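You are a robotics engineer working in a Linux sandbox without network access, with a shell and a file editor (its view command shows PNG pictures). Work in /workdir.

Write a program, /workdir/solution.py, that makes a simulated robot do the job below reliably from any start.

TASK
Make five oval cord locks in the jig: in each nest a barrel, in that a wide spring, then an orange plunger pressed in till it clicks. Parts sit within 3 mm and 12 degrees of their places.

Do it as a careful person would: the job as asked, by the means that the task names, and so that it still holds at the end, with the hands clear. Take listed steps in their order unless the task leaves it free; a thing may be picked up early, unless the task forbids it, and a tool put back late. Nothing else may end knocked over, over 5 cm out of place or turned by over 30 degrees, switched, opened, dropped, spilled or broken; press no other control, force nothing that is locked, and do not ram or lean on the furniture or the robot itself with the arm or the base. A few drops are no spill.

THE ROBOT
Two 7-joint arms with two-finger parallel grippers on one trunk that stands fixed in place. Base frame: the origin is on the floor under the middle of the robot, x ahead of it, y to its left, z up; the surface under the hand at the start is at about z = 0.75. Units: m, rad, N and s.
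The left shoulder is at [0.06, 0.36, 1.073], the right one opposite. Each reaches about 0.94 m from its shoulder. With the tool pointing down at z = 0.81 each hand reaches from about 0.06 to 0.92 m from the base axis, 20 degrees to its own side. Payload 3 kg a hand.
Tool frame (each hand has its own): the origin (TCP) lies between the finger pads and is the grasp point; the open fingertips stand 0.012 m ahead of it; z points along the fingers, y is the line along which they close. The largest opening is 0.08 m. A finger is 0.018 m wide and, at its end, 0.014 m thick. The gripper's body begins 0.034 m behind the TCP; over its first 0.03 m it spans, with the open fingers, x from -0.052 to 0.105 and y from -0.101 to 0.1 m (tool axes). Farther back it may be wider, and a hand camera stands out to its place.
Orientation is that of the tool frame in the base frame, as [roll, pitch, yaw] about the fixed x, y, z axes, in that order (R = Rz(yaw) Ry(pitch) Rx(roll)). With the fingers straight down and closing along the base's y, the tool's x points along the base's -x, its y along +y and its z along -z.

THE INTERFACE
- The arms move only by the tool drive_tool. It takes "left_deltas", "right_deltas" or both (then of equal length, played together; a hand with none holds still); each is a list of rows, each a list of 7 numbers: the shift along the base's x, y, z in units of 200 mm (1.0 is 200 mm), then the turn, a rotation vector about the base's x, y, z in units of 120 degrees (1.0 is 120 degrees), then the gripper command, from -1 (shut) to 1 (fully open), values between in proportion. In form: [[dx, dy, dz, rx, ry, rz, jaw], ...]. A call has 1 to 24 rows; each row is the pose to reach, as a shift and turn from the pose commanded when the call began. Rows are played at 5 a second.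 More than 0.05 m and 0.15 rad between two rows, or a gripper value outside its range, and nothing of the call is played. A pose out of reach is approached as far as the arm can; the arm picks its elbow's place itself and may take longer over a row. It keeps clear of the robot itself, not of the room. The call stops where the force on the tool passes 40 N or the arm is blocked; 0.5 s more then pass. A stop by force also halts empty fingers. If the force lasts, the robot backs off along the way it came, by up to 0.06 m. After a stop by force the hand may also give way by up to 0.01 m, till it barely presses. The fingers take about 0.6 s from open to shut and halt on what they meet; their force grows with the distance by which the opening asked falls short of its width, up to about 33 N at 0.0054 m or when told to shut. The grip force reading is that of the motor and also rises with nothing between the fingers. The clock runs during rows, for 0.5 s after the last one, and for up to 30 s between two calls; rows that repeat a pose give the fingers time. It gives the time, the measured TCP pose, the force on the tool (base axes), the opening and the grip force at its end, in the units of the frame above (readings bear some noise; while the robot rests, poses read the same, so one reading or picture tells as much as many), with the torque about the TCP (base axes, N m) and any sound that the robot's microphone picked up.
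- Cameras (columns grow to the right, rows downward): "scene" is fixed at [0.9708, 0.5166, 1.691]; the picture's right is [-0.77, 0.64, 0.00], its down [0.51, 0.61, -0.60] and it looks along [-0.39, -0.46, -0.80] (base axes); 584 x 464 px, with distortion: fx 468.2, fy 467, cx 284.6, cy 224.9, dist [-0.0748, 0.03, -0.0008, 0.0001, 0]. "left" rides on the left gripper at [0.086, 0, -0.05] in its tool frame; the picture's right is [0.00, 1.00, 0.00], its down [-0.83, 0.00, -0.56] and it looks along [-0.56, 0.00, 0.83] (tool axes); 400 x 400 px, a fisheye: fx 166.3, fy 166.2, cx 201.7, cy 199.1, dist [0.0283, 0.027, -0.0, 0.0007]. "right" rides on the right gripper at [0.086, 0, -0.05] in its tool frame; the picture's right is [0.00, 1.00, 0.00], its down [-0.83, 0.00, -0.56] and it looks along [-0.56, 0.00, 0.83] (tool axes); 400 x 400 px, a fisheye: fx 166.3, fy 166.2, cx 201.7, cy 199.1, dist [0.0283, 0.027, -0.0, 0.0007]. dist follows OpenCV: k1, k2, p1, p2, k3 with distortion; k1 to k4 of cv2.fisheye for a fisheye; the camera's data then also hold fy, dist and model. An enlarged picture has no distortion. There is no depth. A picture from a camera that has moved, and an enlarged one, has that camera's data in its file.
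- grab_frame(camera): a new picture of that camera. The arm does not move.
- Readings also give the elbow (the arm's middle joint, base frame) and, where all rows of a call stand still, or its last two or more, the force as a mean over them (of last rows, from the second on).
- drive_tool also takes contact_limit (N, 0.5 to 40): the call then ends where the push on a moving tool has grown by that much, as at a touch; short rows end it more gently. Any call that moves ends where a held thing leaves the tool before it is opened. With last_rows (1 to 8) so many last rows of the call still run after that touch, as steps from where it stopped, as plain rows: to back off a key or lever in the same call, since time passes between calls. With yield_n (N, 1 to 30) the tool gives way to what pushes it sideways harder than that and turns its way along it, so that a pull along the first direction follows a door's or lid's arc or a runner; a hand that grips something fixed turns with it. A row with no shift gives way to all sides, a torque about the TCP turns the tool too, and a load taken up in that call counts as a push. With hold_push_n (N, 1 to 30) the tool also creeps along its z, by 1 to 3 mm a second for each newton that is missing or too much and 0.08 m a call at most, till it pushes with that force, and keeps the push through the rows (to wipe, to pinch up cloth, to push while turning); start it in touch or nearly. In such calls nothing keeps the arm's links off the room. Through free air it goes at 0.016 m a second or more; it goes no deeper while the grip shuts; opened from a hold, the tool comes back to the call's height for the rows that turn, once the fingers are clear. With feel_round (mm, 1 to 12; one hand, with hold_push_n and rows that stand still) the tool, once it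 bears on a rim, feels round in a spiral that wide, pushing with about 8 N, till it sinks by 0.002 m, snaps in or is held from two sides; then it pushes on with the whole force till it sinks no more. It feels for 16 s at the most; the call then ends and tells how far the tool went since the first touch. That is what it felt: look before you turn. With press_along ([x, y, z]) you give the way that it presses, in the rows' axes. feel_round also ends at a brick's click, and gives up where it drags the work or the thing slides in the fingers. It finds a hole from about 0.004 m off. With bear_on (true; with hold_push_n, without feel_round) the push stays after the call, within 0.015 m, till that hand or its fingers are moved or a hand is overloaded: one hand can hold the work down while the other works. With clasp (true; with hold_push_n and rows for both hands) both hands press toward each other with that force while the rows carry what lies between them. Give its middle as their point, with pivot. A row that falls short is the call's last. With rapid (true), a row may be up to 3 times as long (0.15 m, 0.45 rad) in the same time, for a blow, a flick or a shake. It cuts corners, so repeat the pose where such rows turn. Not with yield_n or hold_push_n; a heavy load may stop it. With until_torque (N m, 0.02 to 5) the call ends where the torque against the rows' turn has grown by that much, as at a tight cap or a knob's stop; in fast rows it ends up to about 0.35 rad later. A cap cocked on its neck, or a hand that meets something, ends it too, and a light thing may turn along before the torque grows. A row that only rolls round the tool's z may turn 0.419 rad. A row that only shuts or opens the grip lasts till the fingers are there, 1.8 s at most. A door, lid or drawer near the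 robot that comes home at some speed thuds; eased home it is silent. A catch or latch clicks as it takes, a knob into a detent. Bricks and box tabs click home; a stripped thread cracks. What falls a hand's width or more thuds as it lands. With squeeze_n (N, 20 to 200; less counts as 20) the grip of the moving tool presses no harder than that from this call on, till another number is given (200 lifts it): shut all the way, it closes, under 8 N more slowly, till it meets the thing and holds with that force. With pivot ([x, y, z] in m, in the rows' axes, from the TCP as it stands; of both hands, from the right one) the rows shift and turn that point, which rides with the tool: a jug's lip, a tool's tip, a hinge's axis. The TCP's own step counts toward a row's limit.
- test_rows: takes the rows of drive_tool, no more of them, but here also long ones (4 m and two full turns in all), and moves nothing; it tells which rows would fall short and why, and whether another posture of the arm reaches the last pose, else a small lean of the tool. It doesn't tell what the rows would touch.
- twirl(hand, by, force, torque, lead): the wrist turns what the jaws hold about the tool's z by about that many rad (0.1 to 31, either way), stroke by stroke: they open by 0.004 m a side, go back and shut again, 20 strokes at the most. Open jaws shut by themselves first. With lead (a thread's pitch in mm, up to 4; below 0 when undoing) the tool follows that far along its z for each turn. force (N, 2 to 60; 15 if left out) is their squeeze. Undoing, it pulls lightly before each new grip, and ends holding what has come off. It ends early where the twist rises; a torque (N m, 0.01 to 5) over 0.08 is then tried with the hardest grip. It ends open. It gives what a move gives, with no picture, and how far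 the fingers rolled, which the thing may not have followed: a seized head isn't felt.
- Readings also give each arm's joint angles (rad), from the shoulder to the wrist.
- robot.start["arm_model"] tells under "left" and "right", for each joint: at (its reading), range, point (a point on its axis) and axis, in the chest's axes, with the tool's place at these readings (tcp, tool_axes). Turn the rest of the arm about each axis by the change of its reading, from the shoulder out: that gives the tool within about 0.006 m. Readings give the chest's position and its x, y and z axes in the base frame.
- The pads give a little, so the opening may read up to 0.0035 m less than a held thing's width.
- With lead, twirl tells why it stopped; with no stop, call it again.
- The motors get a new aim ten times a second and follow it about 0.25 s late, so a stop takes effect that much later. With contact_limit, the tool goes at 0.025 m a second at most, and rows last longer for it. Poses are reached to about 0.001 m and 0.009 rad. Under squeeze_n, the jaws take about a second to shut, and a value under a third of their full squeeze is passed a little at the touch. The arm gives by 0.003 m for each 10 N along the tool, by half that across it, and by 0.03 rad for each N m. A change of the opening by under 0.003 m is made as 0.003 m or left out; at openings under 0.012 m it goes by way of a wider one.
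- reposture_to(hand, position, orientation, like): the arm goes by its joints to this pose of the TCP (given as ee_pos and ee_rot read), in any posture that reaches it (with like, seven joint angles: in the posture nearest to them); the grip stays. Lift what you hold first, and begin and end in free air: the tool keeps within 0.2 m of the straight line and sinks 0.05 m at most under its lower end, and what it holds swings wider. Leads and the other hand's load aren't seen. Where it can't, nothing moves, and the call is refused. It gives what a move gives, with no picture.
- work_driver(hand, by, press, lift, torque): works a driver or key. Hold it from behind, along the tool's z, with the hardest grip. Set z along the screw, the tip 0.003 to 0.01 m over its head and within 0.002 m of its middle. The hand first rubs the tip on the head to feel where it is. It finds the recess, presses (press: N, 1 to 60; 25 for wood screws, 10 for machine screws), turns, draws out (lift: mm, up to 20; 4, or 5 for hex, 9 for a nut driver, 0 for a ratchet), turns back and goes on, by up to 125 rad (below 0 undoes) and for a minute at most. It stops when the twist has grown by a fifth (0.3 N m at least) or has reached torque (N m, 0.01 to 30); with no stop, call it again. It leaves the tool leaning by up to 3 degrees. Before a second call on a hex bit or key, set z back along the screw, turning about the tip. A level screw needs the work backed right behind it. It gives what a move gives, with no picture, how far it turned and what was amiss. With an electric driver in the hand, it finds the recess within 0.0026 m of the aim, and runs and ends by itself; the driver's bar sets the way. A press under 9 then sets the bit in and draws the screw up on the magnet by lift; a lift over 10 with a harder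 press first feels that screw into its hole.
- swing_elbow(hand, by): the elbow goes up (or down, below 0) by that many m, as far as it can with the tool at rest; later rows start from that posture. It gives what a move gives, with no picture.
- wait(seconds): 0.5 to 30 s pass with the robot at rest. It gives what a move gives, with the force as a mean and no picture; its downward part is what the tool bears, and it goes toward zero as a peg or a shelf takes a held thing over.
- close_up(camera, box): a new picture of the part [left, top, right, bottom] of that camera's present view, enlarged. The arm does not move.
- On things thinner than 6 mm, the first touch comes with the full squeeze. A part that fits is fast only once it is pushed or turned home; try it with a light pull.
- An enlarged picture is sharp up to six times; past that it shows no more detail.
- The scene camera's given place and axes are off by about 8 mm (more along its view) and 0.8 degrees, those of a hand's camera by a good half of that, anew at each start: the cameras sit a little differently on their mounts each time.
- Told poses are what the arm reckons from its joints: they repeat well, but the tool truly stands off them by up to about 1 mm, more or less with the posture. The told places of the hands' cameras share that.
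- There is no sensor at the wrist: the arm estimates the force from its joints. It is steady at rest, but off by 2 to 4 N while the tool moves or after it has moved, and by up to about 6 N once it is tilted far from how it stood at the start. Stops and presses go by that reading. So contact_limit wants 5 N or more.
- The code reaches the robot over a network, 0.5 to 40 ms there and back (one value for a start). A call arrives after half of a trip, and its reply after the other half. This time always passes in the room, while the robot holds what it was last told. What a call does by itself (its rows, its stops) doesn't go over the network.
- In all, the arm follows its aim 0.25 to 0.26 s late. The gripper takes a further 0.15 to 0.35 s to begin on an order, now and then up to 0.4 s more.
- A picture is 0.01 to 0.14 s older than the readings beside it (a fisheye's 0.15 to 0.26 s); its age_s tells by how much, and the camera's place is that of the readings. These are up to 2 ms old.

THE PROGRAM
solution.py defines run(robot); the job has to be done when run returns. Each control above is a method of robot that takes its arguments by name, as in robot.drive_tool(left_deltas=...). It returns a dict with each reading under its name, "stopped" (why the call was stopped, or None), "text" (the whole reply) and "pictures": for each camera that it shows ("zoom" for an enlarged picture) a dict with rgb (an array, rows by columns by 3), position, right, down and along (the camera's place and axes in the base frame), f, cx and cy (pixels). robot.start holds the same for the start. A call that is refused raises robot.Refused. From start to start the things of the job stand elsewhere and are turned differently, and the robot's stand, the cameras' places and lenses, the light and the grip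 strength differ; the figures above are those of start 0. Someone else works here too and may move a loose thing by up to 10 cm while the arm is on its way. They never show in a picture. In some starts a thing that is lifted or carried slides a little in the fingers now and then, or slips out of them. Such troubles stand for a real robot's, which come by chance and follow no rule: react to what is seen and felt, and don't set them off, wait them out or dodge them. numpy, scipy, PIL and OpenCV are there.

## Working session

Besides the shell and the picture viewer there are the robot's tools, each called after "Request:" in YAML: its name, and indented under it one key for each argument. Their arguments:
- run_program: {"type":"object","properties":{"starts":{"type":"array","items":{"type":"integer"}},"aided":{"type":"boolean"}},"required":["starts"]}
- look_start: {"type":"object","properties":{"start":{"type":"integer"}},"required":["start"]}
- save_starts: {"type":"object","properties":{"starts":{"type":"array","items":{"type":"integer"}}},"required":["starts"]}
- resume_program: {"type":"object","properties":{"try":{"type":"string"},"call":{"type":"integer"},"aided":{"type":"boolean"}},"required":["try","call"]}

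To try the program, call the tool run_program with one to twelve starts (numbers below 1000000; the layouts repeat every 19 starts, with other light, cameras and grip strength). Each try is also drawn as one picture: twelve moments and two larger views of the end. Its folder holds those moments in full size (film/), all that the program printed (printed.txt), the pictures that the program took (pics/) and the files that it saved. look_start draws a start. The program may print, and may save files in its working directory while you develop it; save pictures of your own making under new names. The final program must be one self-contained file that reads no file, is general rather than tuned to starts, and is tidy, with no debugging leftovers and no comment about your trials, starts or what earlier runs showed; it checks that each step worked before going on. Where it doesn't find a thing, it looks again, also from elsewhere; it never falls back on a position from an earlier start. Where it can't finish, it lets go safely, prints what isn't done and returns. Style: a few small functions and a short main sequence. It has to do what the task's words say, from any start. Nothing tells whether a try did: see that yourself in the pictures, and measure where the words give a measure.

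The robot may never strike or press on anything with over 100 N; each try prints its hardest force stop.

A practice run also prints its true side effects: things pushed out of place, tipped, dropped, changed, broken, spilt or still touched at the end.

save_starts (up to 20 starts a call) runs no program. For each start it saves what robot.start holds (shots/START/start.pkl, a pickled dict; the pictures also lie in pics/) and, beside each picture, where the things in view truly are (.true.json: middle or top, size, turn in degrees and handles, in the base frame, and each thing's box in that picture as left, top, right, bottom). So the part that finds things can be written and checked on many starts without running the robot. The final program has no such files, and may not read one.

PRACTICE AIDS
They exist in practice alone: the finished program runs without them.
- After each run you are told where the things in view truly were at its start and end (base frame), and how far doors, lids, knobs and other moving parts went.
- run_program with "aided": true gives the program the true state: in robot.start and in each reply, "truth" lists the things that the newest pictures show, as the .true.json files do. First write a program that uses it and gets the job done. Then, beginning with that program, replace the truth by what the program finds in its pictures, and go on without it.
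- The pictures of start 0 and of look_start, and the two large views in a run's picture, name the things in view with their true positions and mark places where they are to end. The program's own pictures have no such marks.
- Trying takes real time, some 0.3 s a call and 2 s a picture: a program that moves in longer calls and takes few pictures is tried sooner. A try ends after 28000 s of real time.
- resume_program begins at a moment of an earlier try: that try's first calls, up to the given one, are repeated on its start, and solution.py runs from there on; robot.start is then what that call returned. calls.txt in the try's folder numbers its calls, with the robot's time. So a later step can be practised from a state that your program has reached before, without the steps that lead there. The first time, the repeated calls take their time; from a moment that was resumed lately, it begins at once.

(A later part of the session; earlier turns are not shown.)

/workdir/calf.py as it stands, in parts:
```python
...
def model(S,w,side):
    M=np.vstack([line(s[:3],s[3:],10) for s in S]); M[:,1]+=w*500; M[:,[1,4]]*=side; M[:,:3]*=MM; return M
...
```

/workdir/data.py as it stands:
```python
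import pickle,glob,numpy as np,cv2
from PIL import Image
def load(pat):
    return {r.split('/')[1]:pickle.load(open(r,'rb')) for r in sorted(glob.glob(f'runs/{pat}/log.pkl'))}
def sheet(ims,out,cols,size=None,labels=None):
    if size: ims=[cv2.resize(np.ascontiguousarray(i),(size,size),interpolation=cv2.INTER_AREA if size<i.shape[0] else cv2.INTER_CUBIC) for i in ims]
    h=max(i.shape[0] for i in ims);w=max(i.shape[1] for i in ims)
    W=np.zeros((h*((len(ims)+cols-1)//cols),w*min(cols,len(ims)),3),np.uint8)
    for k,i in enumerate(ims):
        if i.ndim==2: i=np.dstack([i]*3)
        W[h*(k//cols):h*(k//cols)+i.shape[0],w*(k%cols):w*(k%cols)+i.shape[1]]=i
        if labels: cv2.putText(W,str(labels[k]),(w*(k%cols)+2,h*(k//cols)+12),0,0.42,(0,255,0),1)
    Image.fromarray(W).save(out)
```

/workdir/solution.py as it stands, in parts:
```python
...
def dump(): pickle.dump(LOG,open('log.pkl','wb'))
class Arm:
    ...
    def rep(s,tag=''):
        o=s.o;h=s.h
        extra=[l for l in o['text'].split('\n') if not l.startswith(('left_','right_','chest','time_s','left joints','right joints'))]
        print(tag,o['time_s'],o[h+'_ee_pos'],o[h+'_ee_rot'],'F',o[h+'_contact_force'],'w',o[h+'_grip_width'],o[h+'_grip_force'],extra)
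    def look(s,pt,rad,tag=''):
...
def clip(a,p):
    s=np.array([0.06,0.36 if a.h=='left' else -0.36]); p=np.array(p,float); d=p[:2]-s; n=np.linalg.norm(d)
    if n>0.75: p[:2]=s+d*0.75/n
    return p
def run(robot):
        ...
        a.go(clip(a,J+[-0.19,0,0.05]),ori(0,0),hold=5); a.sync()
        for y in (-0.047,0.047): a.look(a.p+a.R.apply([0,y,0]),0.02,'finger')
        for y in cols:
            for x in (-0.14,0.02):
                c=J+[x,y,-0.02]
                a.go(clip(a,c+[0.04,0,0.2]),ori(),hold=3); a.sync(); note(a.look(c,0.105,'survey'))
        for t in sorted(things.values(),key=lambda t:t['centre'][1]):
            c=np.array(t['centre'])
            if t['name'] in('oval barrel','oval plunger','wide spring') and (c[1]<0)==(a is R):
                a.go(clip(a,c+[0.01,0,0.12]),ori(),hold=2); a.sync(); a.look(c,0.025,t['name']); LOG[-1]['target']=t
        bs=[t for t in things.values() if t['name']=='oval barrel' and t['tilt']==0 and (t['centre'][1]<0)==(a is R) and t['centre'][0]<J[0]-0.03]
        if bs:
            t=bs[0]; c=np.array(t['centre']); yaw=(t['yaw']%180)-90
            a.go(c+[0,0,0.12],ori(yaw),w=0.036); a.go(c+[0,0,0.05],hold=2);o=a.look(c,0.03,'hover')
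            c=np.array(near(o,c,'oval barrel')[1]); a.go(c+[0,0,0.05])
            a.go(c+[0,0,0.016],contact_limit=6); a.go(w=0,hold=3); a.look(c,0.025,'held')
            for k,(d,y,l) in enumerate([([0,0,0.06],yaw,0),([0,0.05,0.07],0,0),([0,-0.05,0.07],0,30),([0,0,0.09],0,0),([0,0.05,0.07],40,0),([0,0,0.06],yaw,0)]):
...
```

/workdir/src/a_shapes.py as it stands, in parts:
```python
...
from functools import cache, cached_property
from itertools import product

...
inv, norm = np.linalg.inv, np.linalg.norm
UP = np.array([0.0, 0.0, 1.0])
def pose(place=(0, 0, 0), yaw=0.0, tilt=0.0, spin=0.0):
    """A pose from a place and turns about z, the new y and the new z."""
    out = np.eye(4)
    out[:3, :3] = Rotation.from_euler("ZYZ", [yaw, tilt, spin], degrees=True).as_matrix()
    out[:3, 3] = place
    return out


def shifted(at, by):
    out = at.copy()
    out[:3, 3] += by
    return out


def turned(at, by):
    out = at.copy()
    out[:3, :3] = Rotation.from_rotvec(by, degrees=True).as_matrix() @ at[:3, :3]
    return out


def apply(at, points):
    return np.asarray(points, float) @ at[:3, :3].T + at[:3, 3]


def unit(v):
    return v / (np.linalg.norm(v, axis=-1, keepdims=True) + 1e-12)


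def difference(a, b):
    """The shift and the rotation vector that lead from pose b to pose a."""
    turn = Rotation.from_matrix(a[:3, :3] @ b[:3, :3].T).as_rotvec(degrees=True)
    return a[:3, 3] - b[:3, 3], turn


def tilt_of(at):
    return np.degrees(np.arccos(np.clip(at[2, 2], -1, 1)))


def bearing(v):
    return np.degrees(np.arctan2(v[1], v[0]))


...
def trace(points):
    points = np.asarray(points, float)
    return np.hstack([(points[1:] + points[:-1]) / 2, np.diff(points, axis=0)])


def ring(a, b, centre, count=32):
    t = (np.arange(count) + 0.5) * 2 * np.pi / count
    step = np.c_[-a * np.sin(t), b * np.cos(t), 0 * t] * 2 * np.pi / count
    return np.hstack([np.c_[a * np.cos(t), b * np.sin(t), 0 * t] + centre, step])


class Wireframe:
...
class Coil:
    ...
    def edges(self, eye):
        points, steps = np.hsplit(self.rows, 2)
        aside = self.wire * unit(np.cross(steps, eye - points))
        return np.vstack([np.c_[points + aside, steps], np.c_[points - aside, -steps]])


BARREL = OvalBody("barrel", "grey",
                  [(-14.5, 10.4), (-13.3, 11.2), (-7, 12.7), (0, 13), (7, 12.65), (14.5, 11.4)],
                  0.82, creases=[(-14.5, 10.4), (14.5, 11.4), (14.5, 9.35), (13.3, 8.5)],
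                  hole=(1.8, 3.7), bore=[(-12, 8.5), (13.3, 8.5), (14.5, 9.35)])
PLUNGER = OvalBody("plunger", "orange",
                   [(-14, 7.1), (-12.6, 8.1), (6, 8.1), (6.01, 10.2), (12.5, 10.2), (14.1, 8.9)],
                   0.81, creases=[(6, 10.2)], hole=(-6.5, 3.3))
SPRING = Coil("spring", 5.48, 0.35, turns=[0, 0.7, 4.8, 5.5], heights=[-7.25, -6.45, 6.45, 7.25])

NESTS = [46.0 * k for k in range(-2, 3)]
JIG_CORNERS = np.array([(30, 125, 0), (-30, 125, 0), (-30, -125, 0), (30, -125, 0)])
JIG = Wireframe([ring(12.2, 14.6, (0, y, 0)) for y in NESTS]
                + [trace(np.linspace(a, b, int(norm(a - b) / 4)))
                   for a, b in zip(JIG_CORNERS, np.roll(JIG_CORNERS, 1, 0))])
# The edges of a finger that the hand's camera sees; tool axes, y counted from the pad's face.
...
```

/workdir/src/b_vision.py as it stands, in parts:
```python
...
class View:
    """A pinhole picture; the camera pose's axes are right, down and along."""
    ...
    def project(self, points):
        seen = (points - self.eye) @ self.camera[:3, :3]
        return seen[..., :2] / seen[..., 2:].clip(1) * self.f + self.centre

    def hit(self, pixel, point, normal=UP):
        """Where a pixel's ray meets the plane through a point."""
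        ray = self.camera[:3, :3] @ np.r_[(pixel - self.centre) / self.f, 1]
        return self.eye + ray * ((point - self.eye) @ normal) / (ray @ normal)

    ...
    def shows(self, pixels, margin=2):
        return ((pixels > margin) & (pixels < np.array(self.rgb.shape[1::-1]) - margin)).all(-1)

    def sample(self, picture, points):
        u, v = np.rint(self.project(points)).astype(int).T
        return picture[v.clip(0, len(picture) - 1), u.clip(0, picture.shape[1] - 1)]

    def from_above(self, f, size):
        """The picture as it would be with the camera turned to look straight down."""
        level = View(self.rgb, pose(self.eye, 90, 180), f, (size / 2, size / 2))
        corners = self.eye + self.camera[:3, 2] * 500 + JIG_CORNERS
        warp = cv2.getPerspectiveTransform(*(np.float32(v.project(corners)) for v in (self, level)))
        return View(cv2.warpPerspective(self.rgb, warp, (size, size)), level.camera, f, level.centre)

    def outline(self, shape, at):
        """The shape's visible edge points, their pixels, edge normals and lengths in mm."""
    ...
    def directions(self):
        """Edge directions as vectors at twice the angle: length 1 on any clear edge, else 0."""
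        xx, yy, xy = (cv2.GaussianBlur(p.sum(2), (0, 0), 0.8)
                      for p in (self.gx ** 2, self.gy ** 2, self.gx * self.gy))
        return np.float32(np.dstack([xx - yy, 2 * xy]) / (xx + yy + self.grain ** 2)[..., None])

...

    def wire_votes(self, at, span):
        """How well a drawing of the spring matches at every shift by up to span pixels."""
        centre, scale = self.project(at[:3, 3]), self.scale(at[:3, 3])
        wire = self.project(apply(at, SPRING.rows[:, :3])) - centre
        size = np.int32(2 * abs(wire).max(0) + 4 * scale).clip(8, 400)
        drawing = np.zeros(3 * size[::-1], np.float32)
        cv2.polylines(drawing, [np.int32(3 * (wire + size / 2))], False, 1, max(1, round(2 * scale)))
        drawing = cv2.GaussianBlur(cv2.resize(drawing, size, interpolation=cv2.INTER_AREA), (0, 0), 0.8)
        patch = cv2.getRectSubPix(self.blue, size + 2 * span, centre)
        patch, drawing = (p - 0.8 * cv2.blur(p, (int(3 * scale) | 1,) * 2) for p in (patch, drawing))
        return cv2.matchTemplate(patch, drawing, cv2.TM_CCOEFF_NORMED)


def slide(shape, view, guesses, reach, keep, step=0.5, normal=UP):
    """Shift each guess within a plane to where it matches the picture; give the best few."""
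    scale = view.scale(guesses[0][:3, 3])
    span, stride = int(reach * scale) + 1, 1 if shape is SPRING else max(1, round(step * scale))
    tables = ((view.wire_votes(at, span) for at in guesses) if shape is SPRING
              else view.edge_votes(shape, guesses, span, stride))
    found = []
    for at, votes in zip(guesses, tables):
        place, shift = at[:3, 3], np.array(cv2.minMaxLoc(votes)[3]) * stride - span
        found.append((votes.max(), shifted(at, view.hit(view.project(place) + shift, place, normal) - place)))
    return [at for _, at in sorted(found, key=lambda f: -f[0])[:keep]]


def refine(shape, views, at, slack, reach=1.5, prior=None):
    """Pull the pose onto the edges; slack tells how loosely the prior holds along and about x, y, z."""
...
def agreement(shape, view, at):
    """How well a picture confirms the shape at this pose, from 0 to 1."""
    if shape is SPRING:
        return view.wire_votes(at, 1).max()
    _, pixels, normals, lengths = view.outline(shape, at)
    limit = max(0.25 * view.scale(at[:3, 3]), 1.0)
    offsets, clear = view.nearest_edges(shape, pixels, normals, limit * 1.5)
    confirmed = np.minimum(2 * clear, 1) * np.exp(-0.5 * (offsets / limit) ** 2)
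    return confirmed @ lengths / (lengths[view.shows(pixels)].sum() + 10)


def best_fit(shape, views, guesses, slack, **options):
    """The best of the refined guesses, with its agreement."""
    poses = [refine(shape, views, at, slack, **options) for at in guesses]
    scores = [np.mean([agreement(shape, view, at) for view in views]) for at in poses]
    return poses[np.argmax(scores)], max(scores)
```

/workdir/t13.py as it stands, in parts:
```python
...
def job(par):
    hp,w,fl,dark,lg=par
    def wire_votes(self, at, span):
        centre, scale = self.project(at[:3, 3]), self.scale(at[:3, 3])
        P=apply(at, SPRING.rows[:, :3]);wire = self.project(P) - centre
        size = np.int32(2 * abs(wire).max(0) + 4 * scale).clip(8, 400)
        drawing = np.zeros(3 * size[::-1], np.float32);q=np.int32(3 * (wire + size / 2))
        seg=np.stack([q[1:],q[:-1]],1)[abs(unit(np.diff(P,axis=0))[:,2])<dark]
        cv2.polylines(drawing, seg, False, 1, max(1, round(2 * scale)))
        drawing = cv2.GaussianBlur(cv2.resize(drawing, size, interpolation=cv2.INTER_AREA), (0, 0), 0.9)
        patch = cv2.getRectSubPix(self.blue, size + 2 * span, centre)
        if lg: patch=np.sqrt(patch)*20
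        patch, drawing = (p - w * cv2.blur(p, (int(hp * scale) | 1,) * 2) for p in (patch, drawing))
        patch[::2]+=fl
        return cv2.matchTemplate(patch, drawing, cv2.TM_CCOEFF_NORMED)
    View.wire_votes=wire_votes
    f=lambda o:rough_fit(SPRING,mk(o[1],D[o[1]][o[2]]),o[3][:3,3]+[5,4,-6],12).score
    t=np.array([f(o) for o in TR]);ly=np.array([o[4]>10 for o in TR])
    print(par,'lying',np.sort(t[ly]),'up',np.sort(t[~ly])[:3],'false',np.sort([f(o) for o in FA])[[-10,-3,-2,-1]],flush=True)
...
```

```bash
cd /workdir && grep -h -i "heard" runs/00[36]_start3/printed.txt | cut -c1-330 | head -3; python - <<'EOF'
s=open('src/b_vision.py').read()
a=s.index('    def wire_votes');b=s.index('def slide(')
s=s[:a]+'''    def wire_votes(self, shape, at, span):
        """How well a drawing of the wire's glints matches at every shift by up to span pixels."""
        centre, scale = self.project(at[:3, 3]), self.scale(at[:3, 3])
        rows = shape.glints(apply(inv(at), self.eye), at[2, :3])
        wire = self.project(apply(at, rows[:, None, :3] + rows[:, None, 3:] * [[-0.5], [0.5]])) - centre
        size = np.int32(2 * abs(wire).max((0, 1), initial=0) + 4 * scale).clip(8, 400)
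        drawing = np.zeros(3 * size[::-1], np.float32)
        cv2.polylines(drawing, np.int32(3 * (wire + size / 2)), False, 1, max(1, round(2 * scale)))
        drawing = cv2.GaussianBlur(cv2.resize(drawing, size, interpolation=cv2.INTER_AREA), (0, 0), 0.9)
        patch = cv2.getRectSubPix(self.blue, size + 2 * span, centre)
        patch, drawing = (p - 0.9 * cv2.blur(p, (int(3 * scale) | 1,) * 2) for p in (patch, drawing))
        patch[::2] += 8  # stripes keep a plain surface from correlating
        return cv2.matchTemplate(patch, drawing, cv2.TM_CCOEFF_NORMED)


'''+s[b:]
s=s.replace("view.wire_votes(at, span)","view.wire_votes(shape, at, span)").replace("view.wire_votes(at, 1)","view.wire_votes(shape, at, 1)")
open('src/b_vision.py','w').write(s)
s=open('src/a_shapes.py').read()
s=s.replace('''np.c_[points - aside, -steps]])
''','''np.c_[points - aside, -steps]])

    def glints(self, eye, up):
        """The stretches of wire that lie level enough to shine."""
        return self.rows[abs(unit(self.rows[:, 3:]) @ up) < 0.7]


class Sunk:
    """A shape that is hidden below a height."""

    def __init__(self, shape, level):
        self.shape, self.level = shape, level

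    def edges(self, eye):
        rows = self.shape.edges(eye)
        return rows[rows[:, 2] > self.level]
''')
s+='''FINGERS = Wireframe([trace(np.linspace(*(edge + [0, 40, 0]) * [1, side, 1], 7))
                     for edge in FINGER_EDGES for side in (1, -1)])
'''
open('src/a_shapes.py','w').write(s)
EOF
cat > src/c_find.py <<'EOF'

# ---------------------------------------------------------------- finding parts

LOOSE = (20, 20, 9, 9, 9, 20)  # slack of a fit that the pictures alone decide
LEVEL = (9, 9, 0.3, 0.3, 0.3, 20)  # slack of a fit whose height and uprightness are known
SEEN = 0.4  # least agreement of a real thing


@dataclass(eq=False)
class Part:
    shape: object
    at: np.ndarray
    score: float = 1.0

    @property
    def place(self):
        return self.at[:3, 3]

    @property
    def points(self):
        return apply(self.at, np.vstack([ring(r * self.shape.flat, r, (0, 0, z), 16)[:, :3]
                                         for z, r in zip(self.shape.z, self.shape.r)]))


@cache
def resting(shape, tilt, yaw, spin=0):
    """The pose of a part that stands (tilt 0 or 180) or lies (90) on the origin."""
    at = pose((0, 0, 0), yaw, 85 if shape is PLUNGER and tilt == 90 else tilt, spin)
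    return shifted(at, -UP * Part(shape, at).points[:, 2].min())


def colour_share(shape, view, points):
    return 1.0 if shape is SPRING else view.sample(view.colours[shape.colour], points).mean()


def rough_fit(shape, view, spot, reach):
    """The best of all the ways in which the shape may rest near a spot."""
    ways = [*product([90], range(0, 360, 15), (0, 130, 230)), *product((0, 180), range(0, 180, 30))]
    guesses = slide(shape, view, [shifted(resting(shape, *way), spot) for way in ways], reach, 6, 1.0)
    at, score = best_fit(shape, [view], slide(shape, view, guesses, 2, 3), LOOSE, reach=2)
    core = (Part(shape, at).points + at[:3, 3]) / 2
    return Part(shape, at, score * min(1, 0.3 + colour_share(shape, view, core)))


def close_fit(shape, views, guesses, slack, reach=4, normal=UP):
    """The exact pose near one of the guesses, whatever its spin, and its agreement."""
    spins = range(0, 360, 30) if shape is SPRING else range(-90, 90, 10)
    spun = [at @ pose(spin=spin) for at in guesses for spin in spins]
    at, score = best_fit(shape, views, slide(shape, views[-1], spun, reach, 8, 0.4, normal), slack)
    if shape is SPRING:
        at = at @ pose(spin=bearing(guesses[0][:3, 0] @ at[:3, :3]))
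    return at, score


def busy_spots(view, spots):
    """The spots round which the picture has edges in several directions."""
    scale = view.scale(view.hit(np.array(view.blue.shape) / 2, spots[0]))
    field = np.dstack([view.directions, norm(view.directions, axis=2)])
    field = cv2.GaussianBlur(field * (field[..., 2:] > 0.5), (0, 0), 5 * scale)
    busy = cv2.dilate(field[..., 2] - norm(field[..., :2], axis=2), np.ones((int(24 * scale),) * 2))
    return spots[view.shows(view.project(spots)) & (view.sample(busy, spots + 8 * UP) > 0.06)]


def distinct(parts):
    """Of sightings that overlap, keep the best."""
    kept = []
    for part in sorted(parts, key=lambda p: -p.score):
        if all(norm((part.place - p.place)[:2]) > 0.8 * (part.shape.r.max() + p.shape.r.max()) for p in kept):
            kept.append(part)
    return kept
EOF
cat > src/d_bench.py <<'EOF'

# ---------------------------------------------------------------- the workplace

TABLE = 750.0
JIG_HEIGHT = 30.7


def box(x0, x1, y0, y1, z=0):
    return np.array([(x0, y0, z), (x1, y0, z), (x1, y1, z), (x0, y1, z)], float)


# The fixed things of the workplace, as their tops in the frame of the jig's top.
FIXTURES = {"board": box(-175, 55, -320, 320, -22),
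            "jig": JIG_CORNERS,
            "dish rim": ring(86, 86, (-50, 225, -13.5))[:, :3],
            "dish floor": ring(76, 76, (-50, 225, -19.8))[:, :3],
            "bowl": ring(110, 110, (150, 465, 25))[:, :3],
            "stock box": [(46, -290, 110), (66, 88, 110), (415, 70, 110), (395, -305, 110)],
            "leaflet": [(-160, -445, 235), (330, -325, 235), (330, -900, 235), (-160, -900, 235)]}
SEARCH_AREA = box(-220, 110, -365, 425)
SET_DOWN_AREA = box(-150, -70, -200, 120)


class Bench:
    """Where the jig stands, which parts lie about or are fitted, and how high everything is."""
    ORIGIN = np.array([0, -1000])

    def __init__(self):
        self.jig, self.loose, self.nests = None, [], {y: [] for y in NESTS}
        self.floor = np.full((2000, 1400), TABLE, np.float32)

    def lay_out(self, jig):
        self.jig = jig
        for top in FIXTURES.values():
            self.paint(self.floor, apply(jig, top))

    def paint(self, heights, points):
        hull = cv2.convexHull(np.rint(points[:, :2] - self.ORIGIN).astype(np.int32))
        cv2.fillConvexPoly(heights, hull, points[:, 2].max())

    def heights(self, margin, without=None):
        """A map of the tops of all things, each grown sideways by a margin."""
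        tops = np.zeros_like(self.floor)
        for part in sum(self.nests.values(), self.loose):
            if part is not without and part.points[:, 2].max() > self.under(tops, part.place):
                self.paint(tops, part.points)
        disc = cv2.getStructuringElement(cv2.MORPH_ELLIPSE, (2 * margin + 1,) * 2)
        return cv2.dilate(np.maximum(tops, self.floor), disc)

    def under(self, heights, points):
        x, y = np.moveaxis((points[..., :2] - self.ORIGIN + 0.5).astype(int), -1, 0)
        return heights[y.clip(0, len(heights) - 1), x.clip(0, heights.shape[1] - 1)]

    def gaps(self, heights, tools, hand):
        """For each tool pose, how far the hand's points stay above the heights."""
        points = hand @ tools[:, :3, :3].transpose(0, 2, 1) + tools[:, None, :3, 3]
        return (points[..., 2] - self.under(heights, points)).min(1)

    def spots(self, area, step):
        """Points on the floor, in a grid over an area of the jig's frame."""
        (x0, y0, _), (x1, y1, _) = area.min(0), area.max(0) + 1
        points = apply(self.jig, list(product(np.arange(x0, x1, step), np.arange(y0, y1, step), [0])))
        return np.c_[points[:, :2], self.under(self.floor, points)]

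    def note(self, view):
        """Replace what is known about the loose parts in a picture by what it shows."""
        spots = self.spots(SEARCH_AREA, 30)
        around = np.array(list(product(range(-15, 16, 5), range(-15, 16, 5), [10])))
        found = [rough_fit(shape, view, spot, 17)
                 for spot in busy_spots(view, spots[spots[:, 2] < self.jig[2, 3] + 1])
                 for shape in (BARREL, SPRING, PLUNGER) if colour_share(shape, view, spot + around) > 0.05]
        nests = apply(self.jig, [(0, y, 0) for y in NESTS])
        found = [p for p in found if p.score > SEEN and view.shows(view.project(p.points)).all()
                 and norm((nests - p.place)[:, :2], axis=1).min() > 8]
        self.loose = distinct(found + [p for p in self.loose
                                       if not view.shows(view.project(p.points), 25).all()])
EOF
cat > src/e_arm.py <<'EOF'

# ---------------------------------------------------------------- the arms


class Mishap(Exception):
    """A step did not go as it should."""


def tool_pose(place, yaw=0.0, lean=0.0):
    """Fingers down; a lean above 0 tips them forward and lowers the hand's camera."""
    return pose(place, yaw, 180 - lean)


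def slab(profile, y0, y1, step):
    """Points on a line of (x, z) corners that is drawn out along y."""
    corners = np.array(profile, float)
    line = np.vstack([np.linspace(a, b, int(norm(a - b) / step) + 2) for a, b in pairwise(corners)])
    return np.array([(x, y, z) for x, z in line for y in np.linspace(y0, y1, (y1 - y0) // step + 2)])


# The hand's underside in tool axes; for a finger, y is counted from the face of the opened pad.
FINGER = np.vstack([slab([(-9, -6), (-9, 12), (9, 12), (9, -6)], -4, 14, 5),
                    slab([(-10, -14), (-9, -8), (9, -8), (10, -14)], 8, 18, 11),
                    slab([(-11, -37), (-10, -18), (10, -18), (11, -37)], 12, 26, 9)])
HAND = np.vstack([slab([(-30, -90), (-19, -36), (19, -36), (30, -90)], -101, 101, 15),
                  slab([(-53, -90), (-53, -48), (-29, -48)], -45, 45, 15),
                  slab([(30, -80), (75, -66), (97, -52), (112, -73), (80, -110)], -22, 22, 12),
                  slab([(-55, -270), (-55, -90), (55, -90), (55, -270)], -55, 55, 25)])
PLAY = 7  # how much wider than a part the fingers open


def fingers(opening):
    return np.vstack([(FINGER + [0, opening / 2, 0]) * [1, side, 1] for side in (1, -1)])


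class Arm:
    def __init__(self, robot, side, bench):
        self.robot, self.side, self.bench, self.reading = robot, side, bench, robot.start
        self.other, self.parked, self.opening = None, False, 80
        model, self.lens = robot.start["arm_model"][side], robot.start["pictures"][side]
        self.shoulder = 1000 * (np.array(robot.start["chest position"]) + model["point"][0])
        self.wrist_middle = np.degrees(np.mean(model["range"][6]))
        self.home = tool_pose([380, 1.17 * self.shoulder[1], TABLE + 300])
        camera = pose(1000 * np.array(self.lens["position"]))
        axes = np.transpose([self.lens[axis] for axis in ("right", "down", "along")])
        camera[:3, :3] = Rotation.from_matrix(axes).as_matrix()
        self.mount = inv(self.tool) @ camera

    @property
    def tool(self):
        at = pose(1000 * np.array(self.reading[self.side + "_ee_pos"]))
        at[:3, :3] = Rotation.from_euler("xyz", self.reading[self.side + "_ee_rot"]).as_matrix()
        return at

    @property
    def width(self):
        return 1000 * self.reading[self.side + "_grip_width"]

    @property
    def holding(self):
        return self.opening == 0 and self.width > 5

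    def yaw(self, tools):
        """The easiest yaw at the tools' places, and how far they are twisted from it."""
        easiest = bearing((tools[..., :3, 3] - self.shoulder).T) - self.wrist_middle
        return easiest, (bearing(tools[..., :3, 1].T) + 90 - easiest) % 360 - 180

    def strain(self, tools):
        """How awkward tool poses are; infinite where they are clearly out of reach."""
        along = tools[..., :3, 2]
        wrist = tools[..., :3, 3] - 207 * along - self.shoulder
        stretch = np.hypot(norm(np.cross(wrist, along), axis=-1) - 88, (wrist * along).sum(-1))
        twist = abs(self.yaw(tools)[1])
        cost = 4 * (1 + along[..., 2]) + (stretch / 700) ** 20 + (twist / 150) ** 4
        return np.where((stretch < 708) & (twist < 170), cost, np.inf)

    def rows(self, tools):
        steps = (difference(tool, self.tool) for tool in tools)
        return {self.side + "_deltas": [np.r_[shift / 200, turn / 120, self.opening / 40 - 1].tolist()
                                        for shift, turn in steps]}

    def play(self, tools, **options):
        """Move through tool poses; tell why the arm stopped, if it did."""
        for first in range(0, len(tools), 20):
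            self.reading = self.robot.drive_tool(**self.rows(tools[first:first + 20]), **options)
            if self.reading["stopped"]:
                return self.reading["stopped"]
        return None

    def grip(self, opening):
        self.opening = opening
        self.play([self.tool] * 5)

    def route(self, start, goal):
        """Tool poses that lead up, across and down to a goal, clear of everything."""
        twist = sum(self.yaw(goal)) - sum(self.yaw(start))
        shift, tip = difference(turned(goal, -twist * UP), start)
        count = int(max(norm(shift) / 40, np.hypot(twist, norm(tip)) / 7)) + 2
        way = np.array([turned(turned(shifted(start, s * shift), s * tip), s * twist * UP)
                        for s in np.linspace(0, 1, count)])
        hand = np.vstack([HAND, fingers(self.width), fingers(self.opening) + 18 * UP * self.holding])
        safe = (way[:, 2, 3] - self.bench.gaps(self.bench.heights(6), way, hand)).max() + 8
        way[:, 2, 3] = way[:, 2, 3].clip(safe)
        return [*straight(start, way[0], 25), *way, *straight(way[-1], goal, 25)]

    def can_visit(self, goals):
        legs = [self.route(*leg) for leg in pairwise([self.tool, *goals])]
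        tools = [leg[k] for leg in legs for k in np.linspace(1, len(leg) - 1, 24 // len(legs)).astype(int)]
        return "every row is in reach" in self.robot.test_rows(**self.rows(tools))["text"]

    def follow(self, tools):
        stopped = self.play([*tools, *[tools[-1]] * 3])
        shift, turn = difference(tools[-1], self.tool)
        if stopped or norm(shift) > 4 or norm(turn) > 3:
            raise Mishap(f"the {self.side} hand did not arrive: {stopped or 'out of reach'}")

    def travel(self, goal):
        if goal is not self.home:
            self.other.park()
        self.parked = False
        self.follow(self.route(self.tool, goal))

    def park(self):
        if not self.parked:
            self.travel(self.home)
            self.parked = True

    def lift(self, height):
        self.play(straight(self.tool, shifted(self.tool, height * UP), 10))

    def lower(self, goal, step, force=6):
        """Go down to a goal unless something is in the way; tell how much is left."""
        self.play(straight(self.tool, goal, step), contact_limit=force)
        return self.tool[2, 3] - goal[2, 3]

    def look(self, point, radius):
        """An enlarged picture of the surroundings of a point."""
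        camera = self.tool @ self.mount
        seen, lens = apply(inv(camera), point), self.lens
        angle = np.arccos(unit(seen)[2])
        middle = unit(seen[:2]) * lens["f"] * angle * np.polyval([*lens["dist"][::-1], 1], angle ** 2)
        half = int(np.clip(lens["f"] * np.arctan(radius / norm(seen)), 34, 150))
        u, v = np.clip(middle + [lens["cx"], lens["cy"]], half, len(lens["rgb"]) - half).astype(int).tolist()
        reply = self.robot.close_up(camera=self.side, box=[u - half, v - half, u + half, v + half])
        zoom = reply["pictures"]["zoom"]
        return View(zoom["rgb"], camera, zoom["f"], (zoom["cx"], zoom["cy"]))

    def watch(self, point, radius, offset):
        """Look at a point with the hand at an offset from it, or as near to that as it can be."""
        tool = tool_pose(point + offset)
        while self.strain(tool) > 0.9:
            tool = shifted(tool, 10 * unit((self.shoulder - tool[:3, 3]) * [1, 1, 0]))
        gap = self.bench.gaps(self.bench.heights(10), tool[None], np.vstack([HAND, fingers(80)]))[0]
        self.opening = 80
        self.travel(shifted(tool, max(0, 12 - gap) * UP))
        return self.look(point, radius)

    def calibrate(self):
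        """Learn how the camera really sits from how it sees the open fingers against the board."""
        for y in (0, 80, -80, 160):
            self.travel(tool_pose(apply(self.bench.jig, (-150, y + self.shoulder[1] / 5, 55))))
            tool, camera = self.tool, self.tool @ self.mount
            views = [self.look(apply(tool, (0, side * 48, -2)), 26) for side in (1, -1)]
            guesses = [shifted(tool, depth * camera[:3, 2]) for depth in np.arange(-12, 13, 1.5)]
            guesses = [at for view in views for at in slide(FINGERS, view, guesses, 16, 17, 0.5, camera[:3, 2])]
            seen, score = best_fit(FINGERS, views, guesses, (9, 9, 9, 1, 1, 1))
            if score > 0.55:
                self.mount = inv(refine(FINGERS, views, seen, LOOSE, reach=0.4)) @ camera
                return
        raise Mishap(f"the {self.side} camera does not show the fingers")


def straight(start, goal, step):
    shift, turn = difference(goal, start)
    count = int(max(norm(shift) / step, norm(turn) / 7)) + 1
    return [turned(shifted(start, s * shift), s * turn) for s in np.arange(count + 1) / count]


def nearest_arm(arms, point):
    """The arm on that side; near the middle, the one that is at work."""
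    return min(arms, key=lambda arm: norm(point - arm.shoulder) + 40 * arm.parked)
EOF
cat > src/f_plan.py <<'EOF'

# ---------------------------------------------------------------- choosing a grip

PAD_OFFSETS = np.array(list(product(range(-10, 11), [0], np.arange(22, -1, -1.0))))


def grips(part):
    """For each direction of the hand, the tool poses whose pads hold the part well; best first."""
    tilt = tilt_of(part.at)
    low, high, least = {BARREL: (-6, 14, 28), SPRING: (-7, 7, 9),
                        PLUNGER: (-12, -4, 15) if tilt > 150 else (6, 12, 12)}[part.shape]
    waist = apply(part.at, np.outer(np.arange(low, high + 1), UP))
    if 20 < tilt < 160:
        yaws = bearing(part.at[:3, 2]) + np.array([0, 180])
    else:
        yaws = bearing(part.at[:3, 0]) + np.arange(0, 360, 15)
    for yaw, lean in product(yaws, range(-60, 61, 5)):
        tool = tool_pose(waist.mean(0), yaw, lean)
        on_pad = apply(inv(tool), waist) + PAD_OFFSETS[:, None] - 3 * UP
        hold = (9 - abs(on_pad).max(2)).clip(0, 3).sum(1) - 0.1 * abs(PAD_OFFSETS[:, 0])
        order = np.argsort(-hold.round(3), kind="stable")
        tools = np.repeat(tool[None], (hold >= least).sum(), 0)
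        tools[:, :3, 3] -= PAD_OFFSETS[order[:len(tools)]] @ tool[:3, :3].T
        yield tools


@dataclass
class Move:
    arm: Arm
    tool: np.ndarray
    opening: float
    goal: np.ndarray


def plan(arms, part, goals):
    """The easiest way to bring a part to one of the (pose, cost) goals, or None."""
    bench, groups = arms[0].bench, list(grips(part))
    near, far = bench.heights(2, part), bench.heights(7, part)
    firsts = np.array([tools[0] for tools in groups])
    askew = 0 if part.shape is SPRING else 4 * np.sqrt(1.001 - (firsts[:, :3, 1] @ part.at[:3, 1]) ** 2)
    carries = [goal @ inv(part.at) for goal, _ in goals] + [np.eye(4)]
    costs = np.array([[arm.strain(firsts) + arm.strain(carry @ firsts) + askew + cost + 0.2 * arm.parked
                       for carry, (_, cost) in zip(carries, goals)] for arm in arms])
    openings = np.ptp(part.points @ firsts[:, :3, 1].T, axis=0) + PLAY

    @cache
    def free(group, carry):
        tools = groups[group] if carry == -1 else free(group, -1)
        tools = tools[bench.gaps(far, carries[carry] @ tools, HAND) > 4]
        return tools[bench.gaps(near, carries[carry] @ tools, fingers(openings[group])) > 1.3]

    for _ in range(30):
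        order = zip(*np.unravel_index(np.argsort(costs, axis=None)[:np.isfinite(costs).sum()], costs.shape))
        choice = next((c for c in order if len(free(c[2], c[1]))), None)
        if choice is None:
            break
        arm, carry, group = choice
        tool = free(group, carry)[0]
        if arms[arm].can_visit([tool, carries[carry] @ tool]):
            return Move(arms[arm], tool, openings[group], goals[carry][0])
        costs[choice] = np.inf
        costs[arm][:, firsts[:, :3, 1] @ tool[:3, 1] > 0.9] += 0.3
        costs[arm, carry] += 0.3
    return None


def set_down_goals(bench, shape):
    """Poses on free spots of the board from which a part is easy to take."""
    taken = np.uint8(bench.heights(0) < bench.jig[2, 3] + FIXTURES["board"][0, 2] + 1)
    spots = bench.spots(SET_DOWN_AREA, 20)
    room = bench.under(cv2.distanceTransform(taken, cv2.DIST_L2, 3), spots)
    costs = (30 / room.clip(1)) ** 2 + (spots[:, 1] / 100) ** 2
    ways = [(90, yaw, 6 + abs(yaw - 180) / 30) for yaw in range(90, 271, 30)]
    if shape is not PLUNGER:
        ways += [(0, yaw, abs(np.sin(np.radians(yaw)))) for yaw in range(0, 360, 30)]
    return [(shifted(resting(shape, tilt, yaw), spots[k] + 0.5 * UP), costs[k] + cost)
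            for k in np.argsort(costs)[:12:2] if room[k] > 20 for tilt, yaw, cost in ways]
EOF
cat > src/g_main.py <<'EOF'

# ---------------------------------------------------------------- the steps of the job

BARREL_SEAT = 4.8  # a seated barrel's middle above the jig's top
SEAT = {BARREL: 0, SPRING: -4.5, PLUNGER: 18}  # a fitted part's middle above the barrel's
RELEASE = {BARREL: 0.3, SPRING: 16, PLUNGER: 20}  # the same, where the fingers let go
DEPTH = {BARREL: 9.5, SPRING: 6, PLUNGER: 8.5}  # how deep the part is in its hole by then
SUNK = {BARREL: Sunk(BARREL, -BARREL_SEAT), PLUNGER: Sunk(PLUNGER, -3)}


def find_jig(arms):
    for arm, (x, y) in product(arms, [(600, 0), (660, 150), (520, 200)]):
        arm.travel(tool_pose((x, y * np.sign(arm.shoulder[1]), TABLE + 300)))
        wide = arm.look(arm.tool[:3, 3] + [50, 0, -270], 330).from_above(200, 640)
        middle = wide.eye * [1, 1, 0] + [150, 0, TABLE + JIG_HEIGHT]
        guesses = slide(JIG, wide, [pose(middle, yaw) for yaw in range(-88, 90, 4)], 250, 3, 4)
        jig, score = best_fit(JIG, [wide], guesses, (90, 90, 0.1, 0.01, 0.01, 90), reach=8)
        if score > 0.3:
            views = [arm.watch(jig[:3, 3], 135, (-60, y, 270)) for y in (-70, 70)]
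            jig, score = best_fit(JIG, views, slide(JIG, views[0], [jig], 20, 1, 1), (90, 90, 9, 0.01, 0.01, 90), reach=6)
            if score > SEEN:
                return jig
    raise Mishap("the jig was not found")


def set_up(arms, bench):
    """Find the jig, calibrate both cameras beside it, and measure it again with them."""
    bench.lay_out(find_jig(arms))
    for arm in arms:
        arm.calibrate()
    views = [arms[-1].watch(bench.jig[:3, 3], 130, (-40, y, 170)) for y in (-60, 60)]
    jig, score = best_fit(JIG, views, slide(JIG, views[0], [bench.jig], 20, 1, 1), (90, 90, 9, 0.01, 0.01, 90), reach=6)
    if score < SEEN:
        raise Mishap("the jig was lost from sight")
    bench.lay_out(jig)


def survey(arms, bench, offset):
    """Look over the whole workplace for loose parts."""
    for y, x in product(np.linspace(330, -290, 5), (-145, 25)):
        point = apply(bench.jig, (x, y, -20))
        bench.note(nearest_arm(arms, point).watch(point, 110, offset))


def inspect(arm, part):
    """Look at a remembered part and its neighbours again, and measure how it rests now."""
    bench, shape, side = arm.bench, part.shape, np.sign(arm.shoulder[1])
    wide = arm.watch(part.place, 75, (30, -40 * side, 150))
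    bench.loose.remove(part)
    bench.note(wide)
    part = min((p for p in bench.loose if p.shape is shape and norm(p.place - part.place) < 45),
               key=lambda p: norm(p.place - part.place), default=None)
    if part is None:
        raise Mishap(f"the {shape.name} is not where it was seen")
    close = arm.watch(part.place, 26, (10, 30 * side, 65))
    guesses = [refine(shape, [wide, close], at, LOOSE) for at in along_ray(shape, wide, close, part.at)]
    part.at, part.score = close_fit(shape, [wide, close], guesses + [at @ pose(tilt=180) for at in guesses], LOOSE)
    if part.score < SEEN:
        bench.loose.remove(part)
        raise Mishap(f"what looked like a {shape.name} is none")
    return part


def along_ray(shape, first, second, at):
    """Poses that look the same as this one in the first view and match the second."""
    floor = at[:3, 3] * [1, 1, 0] + UP * Part(shape, at).points[:, 2].min()
    other = rough_fit(shape, second, floor, 10).at
    rays = np.transpose([at[:3, 3] - first.eye, second.eye - other[:3, 3]])
    place = first.eye + rays[:, 0] * np.linalg.lstsq(rays, second.eye - first.eye, rcond=None)[0][0]
    return [other, shifted(other, place - other[:3, 3]), shifted(at, place - at[:3, 3])]


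def seat_of(bench, nest):
    """The pose of the barrel in a nest, as last seen or as it is to be."""
    return bench.nests[nest][0].at if bench.nests[nest] else bench.jig @ pose((0, nest, BARREL_SEAT))


def nest_goals(bench, shape, nests):
    ways = product(range(0, 360, 30), (0, 180)) if shape is SPRING else [(0, 0), (180, 0)]
    return [(seat_of(bench, nest) @ pose(RELEASE[shape] * UP, *way), 0.15 * rank)
            for way in ways for rank, nest in enumerate(nests)]


def pick(move, part):
    """Take a part up; give its pose in the tool's frame."""
    arm = move.arm
    arm.opening = move.opening
    arm.travel(shifted(move.tool, 32 * UP))
    at, score = close_fit(part.shape, [arm.look(part.place, 22)], [part.at], (9, 9, 0.2, 1, 1, 9))
    if score < SEEN or norm(at[:3, 3] - part.place) > 3:
        raise Mishap(f"the {part.shape.name} has moved")
    if arm.lower(shifted(move.tool, at[:3, 3] - part.place), 3) > 1.5:
        raise Mishap(f"the fingers met something beside the {part.shape.name}")
    arm.grip(0)
    if abs(arm.width + PLAY - move.opening) > 5.5:
        raise Mishap(f"the fingers missed the {part.shape.name}")
    arm.bench.loose.remove(part)
    held = inv(arm.tool) @ at
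    held[1, 3] = 0
    arm.lift(30)
    return held


def see_held(arm, shape, held):
    """Measure how a part sits in the fingers now."""
    if not arm.holding:
        raise Mishap(f"the {shape.name} slipped out of the fingers")
    tool = arm.tool
    at = tool @ held
    view = arm.look(at[:3, 3], 24)
    ray = unit(at[:3, 3] - view.eye)
    guesses = [turned(shifted(at, depth * ray), turn * tool[:3, 1])
               for depth, turn in product((0, -4, 4), (0, -12, 12))]
    at, score = close_fit(shape, [view], guesses, LOOSE, 7, ray)
    return inv(tool) @ at if score > SEEN else held


def see_seat(arm, nest, views):
    """Measure the empty nest, or the barrel in it, from one more place."""
    bench, seat = arm.bench, seat_of(arm.bench, nest)
    views.append(arm.look(seat[:3, 3] + UP * (8 if bench.nests[nest] else -BARREL_SEAT), 24))
    shape = SUNK[BARREL] if bench.nests[nest] else NEST
    at, score = best_fit(shape, views, slide(shape, views[-1], [seat], 4, 1, 0.4),
                         (9, 9, 0.2, 0.01, 0.01, 0.3 if bench.nests[nest] else 0.01))
    if score < SEEN:
        raise Mishap("the nest does not look as it should")
    return at


def insert(move, shape, held, nest):
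    """Line the held part up over its nest and lower it in, feeling round if it meets the rim."""
    arm, views = move.arm, []
    in_seat = inv(seat_of(arm.bench, nest)) @ move.goal
    arm.travel(shifted(move.goal @ inv(held), (DEPTH[shape] + 25) * UP))
    for _ in range(2):
        held = see_held(arm, shape, held)
        tool = see_seat(arm, nest, views) @ in_seat @ inv(held)
        arm.follow(straight(arm.tool, shifted(tool, (DEPTH[shape] + 4) * UP), 8))
    for x, y in [(0, 0), (1, 0), (-1, 0), (0, 1), (0, -1), (2, 0), (-2, 0)]:
        arm.follow(straight(arm.tool, shifted(tool, (x, y, DEPTH[shape] + 3)), 5))
        if arm.lower(shifted(tool, (x, y, 0)), 1) < DEPTH[shape] - 3.5:
            return
    raise Mishap(f"the {shape.name} does not go in")


def set_down(arm, shape, held, goal):
    arm.travel(shifted(goal @ inv(held), 15 * UP))
    arm.lower(goal @ inv(see_held(arm, shape, held)), 1.5)


def let_go(arm):
    if arm.opening == 0:
        arm.grip(max(arm.width + PLAY - 1, 14))
    arm.lift(30)


def see_fitted(arm, shape, nest):
    """The part as it sits in a nest, or None."""
    seat = shifted(seat_of(arm.bench, nest), SEAT[shape] * UP)
    if shape is SPRING:
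        arm.watch(seat[:3, 3] + 15 * UP, 15, (0, 0, 170))
        return Part(shape, seat)
    views = [arm.watch(seat[:3, 3] + 5 * UP, 24, (-35, y, 55)) for y in (-25, 25)]
    at, score = close_fit(SUNK[shape], views, [seat, shifted(seat, 4 * UP), shifted(seat, 8 * UP)], LOOSE)
    return Part(shape, at, score) if score > SEEN else None


def in_place(bench, part, nest):
    shift, turn = difference(part.at, bench.jig @ pose((0, nest, BARREL_SEAT + SEAT[part.shape])))
    return norm(shift) < 2.8 and norm(turn) < 7


def press(arms, plunger):
    """Press a plunger down with the shut fingers till it clicks."""
    head = apply(plunger.at, PLUNGER.z[-1] * UP)
    bench = arms[0].bench
    tools = np.array([tool_pose(head, yaw, lean) @ pose((-9 if lean else 0, 0, -12))
                      for yaw, lean in product((0, -20, 20), range(0, 41, 5))])
    tools = tools[bench.gaps(bench.heights(7), tools, HAND) > 8]
    arm, tool = min(product(arms, tools), key=lambda way: way[0].strain(way[1]) + 0.3 * way[0].parked)
    arm.opening = 0
    arm.travel(shifted(tool, 10 * UP))
    for force in (20, 30, 38):
        arm.follow(straight(arm.tool, shifted(tool, 3 * UP), 5))
        arm.lower(shifted(tool, -20 * UP), 1, force)
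        if "snap" in arm.reading["text"] or "click" in arm.reading["text"]:
            break
    else:
        print("no click")
    arm.lift(30)


def fit_one(arms, bench, part, nests):
    """Bring a part into one of the nests, or failing that to where it is easier to take."""
    shape = part.shape

    def choose(some_arms):
        return (plan(some_arms, part, nest_goals(bench, shape, nests))
                or plan(some_arms, part, set_down_goals(bench, shape)))

    part = inspect(nearest_arm(arms, part.place), part)
    move = choose(arms)
    if move is None:
        raise Mishap(f"no grip on the {shape.name} is free")
    nest = next((n for n in nests if norm((seat_of(bench, n) - move.goal)[:2, 3]) < 5), None)
    arm, held = move.arm, None
    try:
        held = see_held(arm, shape, pick(move, part))
        if nest is None:
            set_down(arm, shape, held, move.goal)
        else:
            insert(move, shape, held, nest)
    except Mishap:
        if held is not None and arm.holding:
            set_down(arm, shape, held, part.at)
            bench.loose.append(part)
        raise
    finally:
        let_go(arm)
    if nest is None:
        bench.loose.append(Part(shape, move.goal))
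        return
    part = see_fitted(arm, shape, nest)
    if part is None:
        raise Mishap(f"the {shape.name} is not in its nest")
    if not in_place(bench, part, nest):
        raise Mishap(f"the {shape.name} sits askew")
    bench.nests[nest].append(part)
    if shape is PLUNGER:
        press(arms, part)


def fill_nests(arms, bench, shape, layer):
    for attempt in range(20):
        nests = [nest for nest, parts in bench.nests.items() if len(parts) == layer]
        parts = sorted((p for p in bench.loose if p.shape is shape), key=lambda p: p.place[1])
        if not nests:
            return
        try:
            if parts:
                fit_one(arms, bench, parts[0], nests)
            else:
                survey(arms, bench, (20 * (attempt % 3) - 20, 30 * (attempt % 2), 170))
        except Mishap as mishap:
            print(f"Trying again: {mishap}.")


def run(robot):
    bench = Bench()
    arms = right, left = Arm(robot, "right", bench), Arm(robot, "left", bench)
    right.other, left.other = left, right
    try:
        set_up(arms, bench)
        survey(arms, bench, (0, 0, 190))
        for layer, shape in enumerate((BARREL, SPRING, PLUNGER)):
            fill_nests(arms, bench, shape, layer)
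    except (Mishap, robot.Refused) as mishap:
        print(f"Stopped: {mishap}.")
    for arm in arms:
        arm.park()
EOF
sed -i 's/from itertools import product/from itertools import pairwise, product/' src/a_shapes.py
sed -i 's/^JIG_CORNERS = /NEST = Wireframe([ring(12.2, 14.6, (0, 0, -4.8), 48)])\nJIG_CORNERS = /' src/a_shapes.py
sed -i 's/^        self.jig = jig$/        self.jig, self.floor[:] = jig, jig[2, 3] - JIG_HEIGHT/' src/d_bench.py
cat > devtail.py <<'EOF'

# ======== dev hooks
import pickle as _pk, time as _tm, traceback as _tb
np.set_printoptions(precision=1, suppress=True, linewidth=200)
_LOG=[]; _S=dict(truth=[],t=0,mis=0); _F=open('log.txt','w')
_N={'barrel':'oval barrel','spring':'wide spring','plunger':'oval plunger'}
def _p(*a): print('%6.1f'%_S['t'],*a,file=_F,flush=True)
def _name(sh):
    for n in ('BARREL','SPRING','PLUNGER','JIG','FINGERS','NEST'):
        if globals().get(n) is sh: return n
    return 'SUNK[%s]'%_name(sh.shape)
def _d(at): return '%s yaw %.0f tilt %.0f'%(at[:3,3],bearing(at[:3,1]),tilt_of(at))
def _err(sh,at):
    n=_N.get(getattr(getattr(sh,'shape',sh),'name',None)); T=[t for t in _S['truth'] if t['name']==n]
    if not T: return ''
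    t=min(T,key=lambda t:norm(np.array(t['centre'])*1e3-at[:3,3]))
    return 'err %s yaw %.0f tilt %.0f'%(at[:3,3]-np.array(t['centre'])*1e3,0 if 'spring' in n else (bearing(at[:3,1])-t['yaw']+90)%180-90,tilt_of(at)-t['tilt'])
class _Robot:
    def __init__(s,r): s._r=r
    def __getattr__(s,k):
        a=getattr(s._r,k)
        if k in('start','Refused'): return a
        def f(**kw):
            o=a(**kw); _S['t']=o.get('time_s',_S['t']); _S['truth']=o.get('truth') or _S['truth']
            if k=='test_rows':
                if 'every row' not in o['text']: _p('   test:',o['text'].replace('\n',' ')[:150])
            elif o.get('stopped'): _p('   STOP',o['stopped'][:110],[o[h+'_contact_force'] for h in('left','right') if h+'_deltas' in kw])
            for l in o['text'].split('\n'):
                if 'heard' in l: _p('   ',l)
            return o
        return f
def _wrap(owner,name,post=None,pre=None):
    g=globals()
    if owner is None and name not in g: return
    old=g[name] if owner is None else getattr(owner,name)
    def new(*a,**k):
        if pre: pre(*a,**k)
        t=_tm.process_time(); r=old(*a,**k); _S['dt']=_tm.process_time()-t
        if post: post(r,*a,**k)
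        return r
    if owner is None: g[name]=new
    else: setattr(owner,name,new)
def _look(v,arm,*a):
    import sys
    v.idx=len(_LOG); _LOG.append(dict(jpg=cv2.imencode('.png',v.rgb)[1],camera=v.camera,f=v.f,centre=v.centre,tool=arm.tool,side=arm.side,truth=_S['truth'],tag=sys._getframe(2).f_code.co_name+'/'+sys._getframe(3).f_code.co_name,fits=[],t=_S['t'],point=a[0]))
_wrap(Arm,'look',_look)
def _bf(r,sh,views,g,*a,**k):
    import sys
    if sys._getframe(2).f_code.co_name=='rough_fit': return
    for v in views:
        if hasattr(v,'idx'): _LOG[v.idx]['fits'].append((_name(sh),r[0],r[1]))
    i=getattr(views[-1],'idx',-1)
    _p('  fit #%d'%i,_LOG[i]['tag'].replace('/new','').replace('watch/',''),_name(sh),'%.2f'%r[1],_d(r[0]),_err(sh,r[0]))
_wrap(None,'best_fit',_bf)
def _note(r,b,v): _LOG[v.idx]['fits']+=[(_name(p.shape),p.at,p.score) for p in b.loose]
_wrap(Bench,'note',_note)
_wrap(None,'survey',lambda r,a,b,*x:_p('SURVEY cpu %.0f'%_S['dt'],' '.join('%s%.2f(%.0f,%.0f)'%(p.shape.name[0],p.score,*p.place[:2]) for p in sorted(b.loose,key=lambda p:p.shape.name))))
def _tl(t): return 'yaw %.0f lean %.0f'%((bearing(t[:3,1])+90)%360-180,np.degrees(np.arcsin(-t[2,0])))
def _plan(m,arms,part,goals,*a):
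    _p('PLAN',part.shape.name,'cpu %.1f'%_S['dt'],m and '%s %s -> %s %s held %s'%(m.arm.side,_tl(m.tool),_d(m.goal),_tl(m.goal@inv(part.at)@m.tool),(inv(m.tool)@part.at)[:3,3]))
_wrap(None,'plan',_plan)
_wrap(Arm,'lower',lambda r,arm,*a,**k:_p('  lower left %.1f'%r))
_wrap(Arm,'grip',lambda r,arm,o:_p('  grip %.1f -> %.1f'%(o,arm.width),np.array(arm.reading[arm.side+'_joint angles'])))
class _Abort(BaseException): pass
def _mi(s,*a):
    Exception.__init__(s,*a); _p('MISHAP',*a); _S['mis']+=1
    if _S['mis']>MAXMIS: raise _Abort()
Mishap.__init__=_mi
MAXMIS=6
_run=run
def run(robot):
    try: _run(_Robot(robot))
    except _Abort: print('aborted')
    except Exception: print(_tb.format_exc()[-900:]); _p(_tb.format_exc())
    _pk.dump(_LOG,open('log.pkl','wb')); print('time %.0f pics %d cpu %.0f'%(_S['t'],len(_LOG),_tm.process_time()))
EOF
cat > build.sh <<'EOF'
#!/bin/sh
cd /workdir; python - "$@" <<'PY'
import glob,sys
s='\n\n\n'.join(open(f).read().strip('\n') for f in sorted(glob.glob('src/*.py')))+'\n'
for extra in sys.argv[1:]: s+=open(extra).read()
compile(s,'solution.py','exec');open('solution.py','w').write(s);print(s.count('\n'),'lines')
PY
EOF
chmod +x build.sh; ./build.sh devtail.py; python -c "import solution" ; rm -f log.txt
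cat > sv.py <<'EOF'
# usage: sv.py run "idx" [cols] [size] [nofit]
import sys,glob,pickle
from data import *
for f in sorted(glob.glob('src/*.py')): exec(compile(open(f).read(),f,'exec'))
np.set_printoptions(precision=2,suppress=True,linewidth=190)
def getlog(run): return pickle.load(open(glob.glob(f'runs/{run}/log.pkl')[0],'rb'))
def mk(e): return View(cv2.imdecode(e['jpg'],1),e['camera'],e['f'],e['centre'])
def draw(e,size=400,fits=None):
    v=mk(e);sc=size/400;im=cv2.resize((255*(v.rgb/255)**.75).astype(np.uint8),(size,size),interpolation=cv2.INTER_AREA if sc<1 else cv2.INTER_CUBIC)
    for n,at,s in (e['fits'] if fits is None else fits):
        for u in (v.outline(eval(n),at)[1]+.5)*sc-.5:
            if np.all(abs(u)<5000): cv2.circle(im,tuple(np.rint(u*4).astype(int)),2,(0,255,0) if 'BARREL' in n else (255,0,255) if 'SPRING' in n else (0,255,255),-1,cv2.LINE_AA,2)
    return im
if __name__=='__main__':
    L=getlog(sys.argv[1]);a=sys.argv[2]
    I=[i for i,e in enumerate(L) if a in e['tag']] if a[0].isalpha() and not a.startswith('range') else list(eval(a))
    cols=int(sys.argv[3]) if len(sys.argv)>3 else 5;size=int(sys.argv[4]) if len(sys.argv)>4 else 300
    sheet([draw(L[i],size,[] if len(sys.argv)>5 else None) for i in I],'pics/a.png',cols,labels=['%d %s %s'%(i,L[i]['tag'],'%.2f'%L[i]['fits'][-1][2] if L[i]['fits'] else '') for i in I])
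EOF
```

```text
9 107.9 [0.7362, -0.1145, 0.8289] [-3.14, 0.003, -3.14] F [-2.6, 0.2, 15.4] w 0.0 21.9 ['heard: snap']
1078 lines
```

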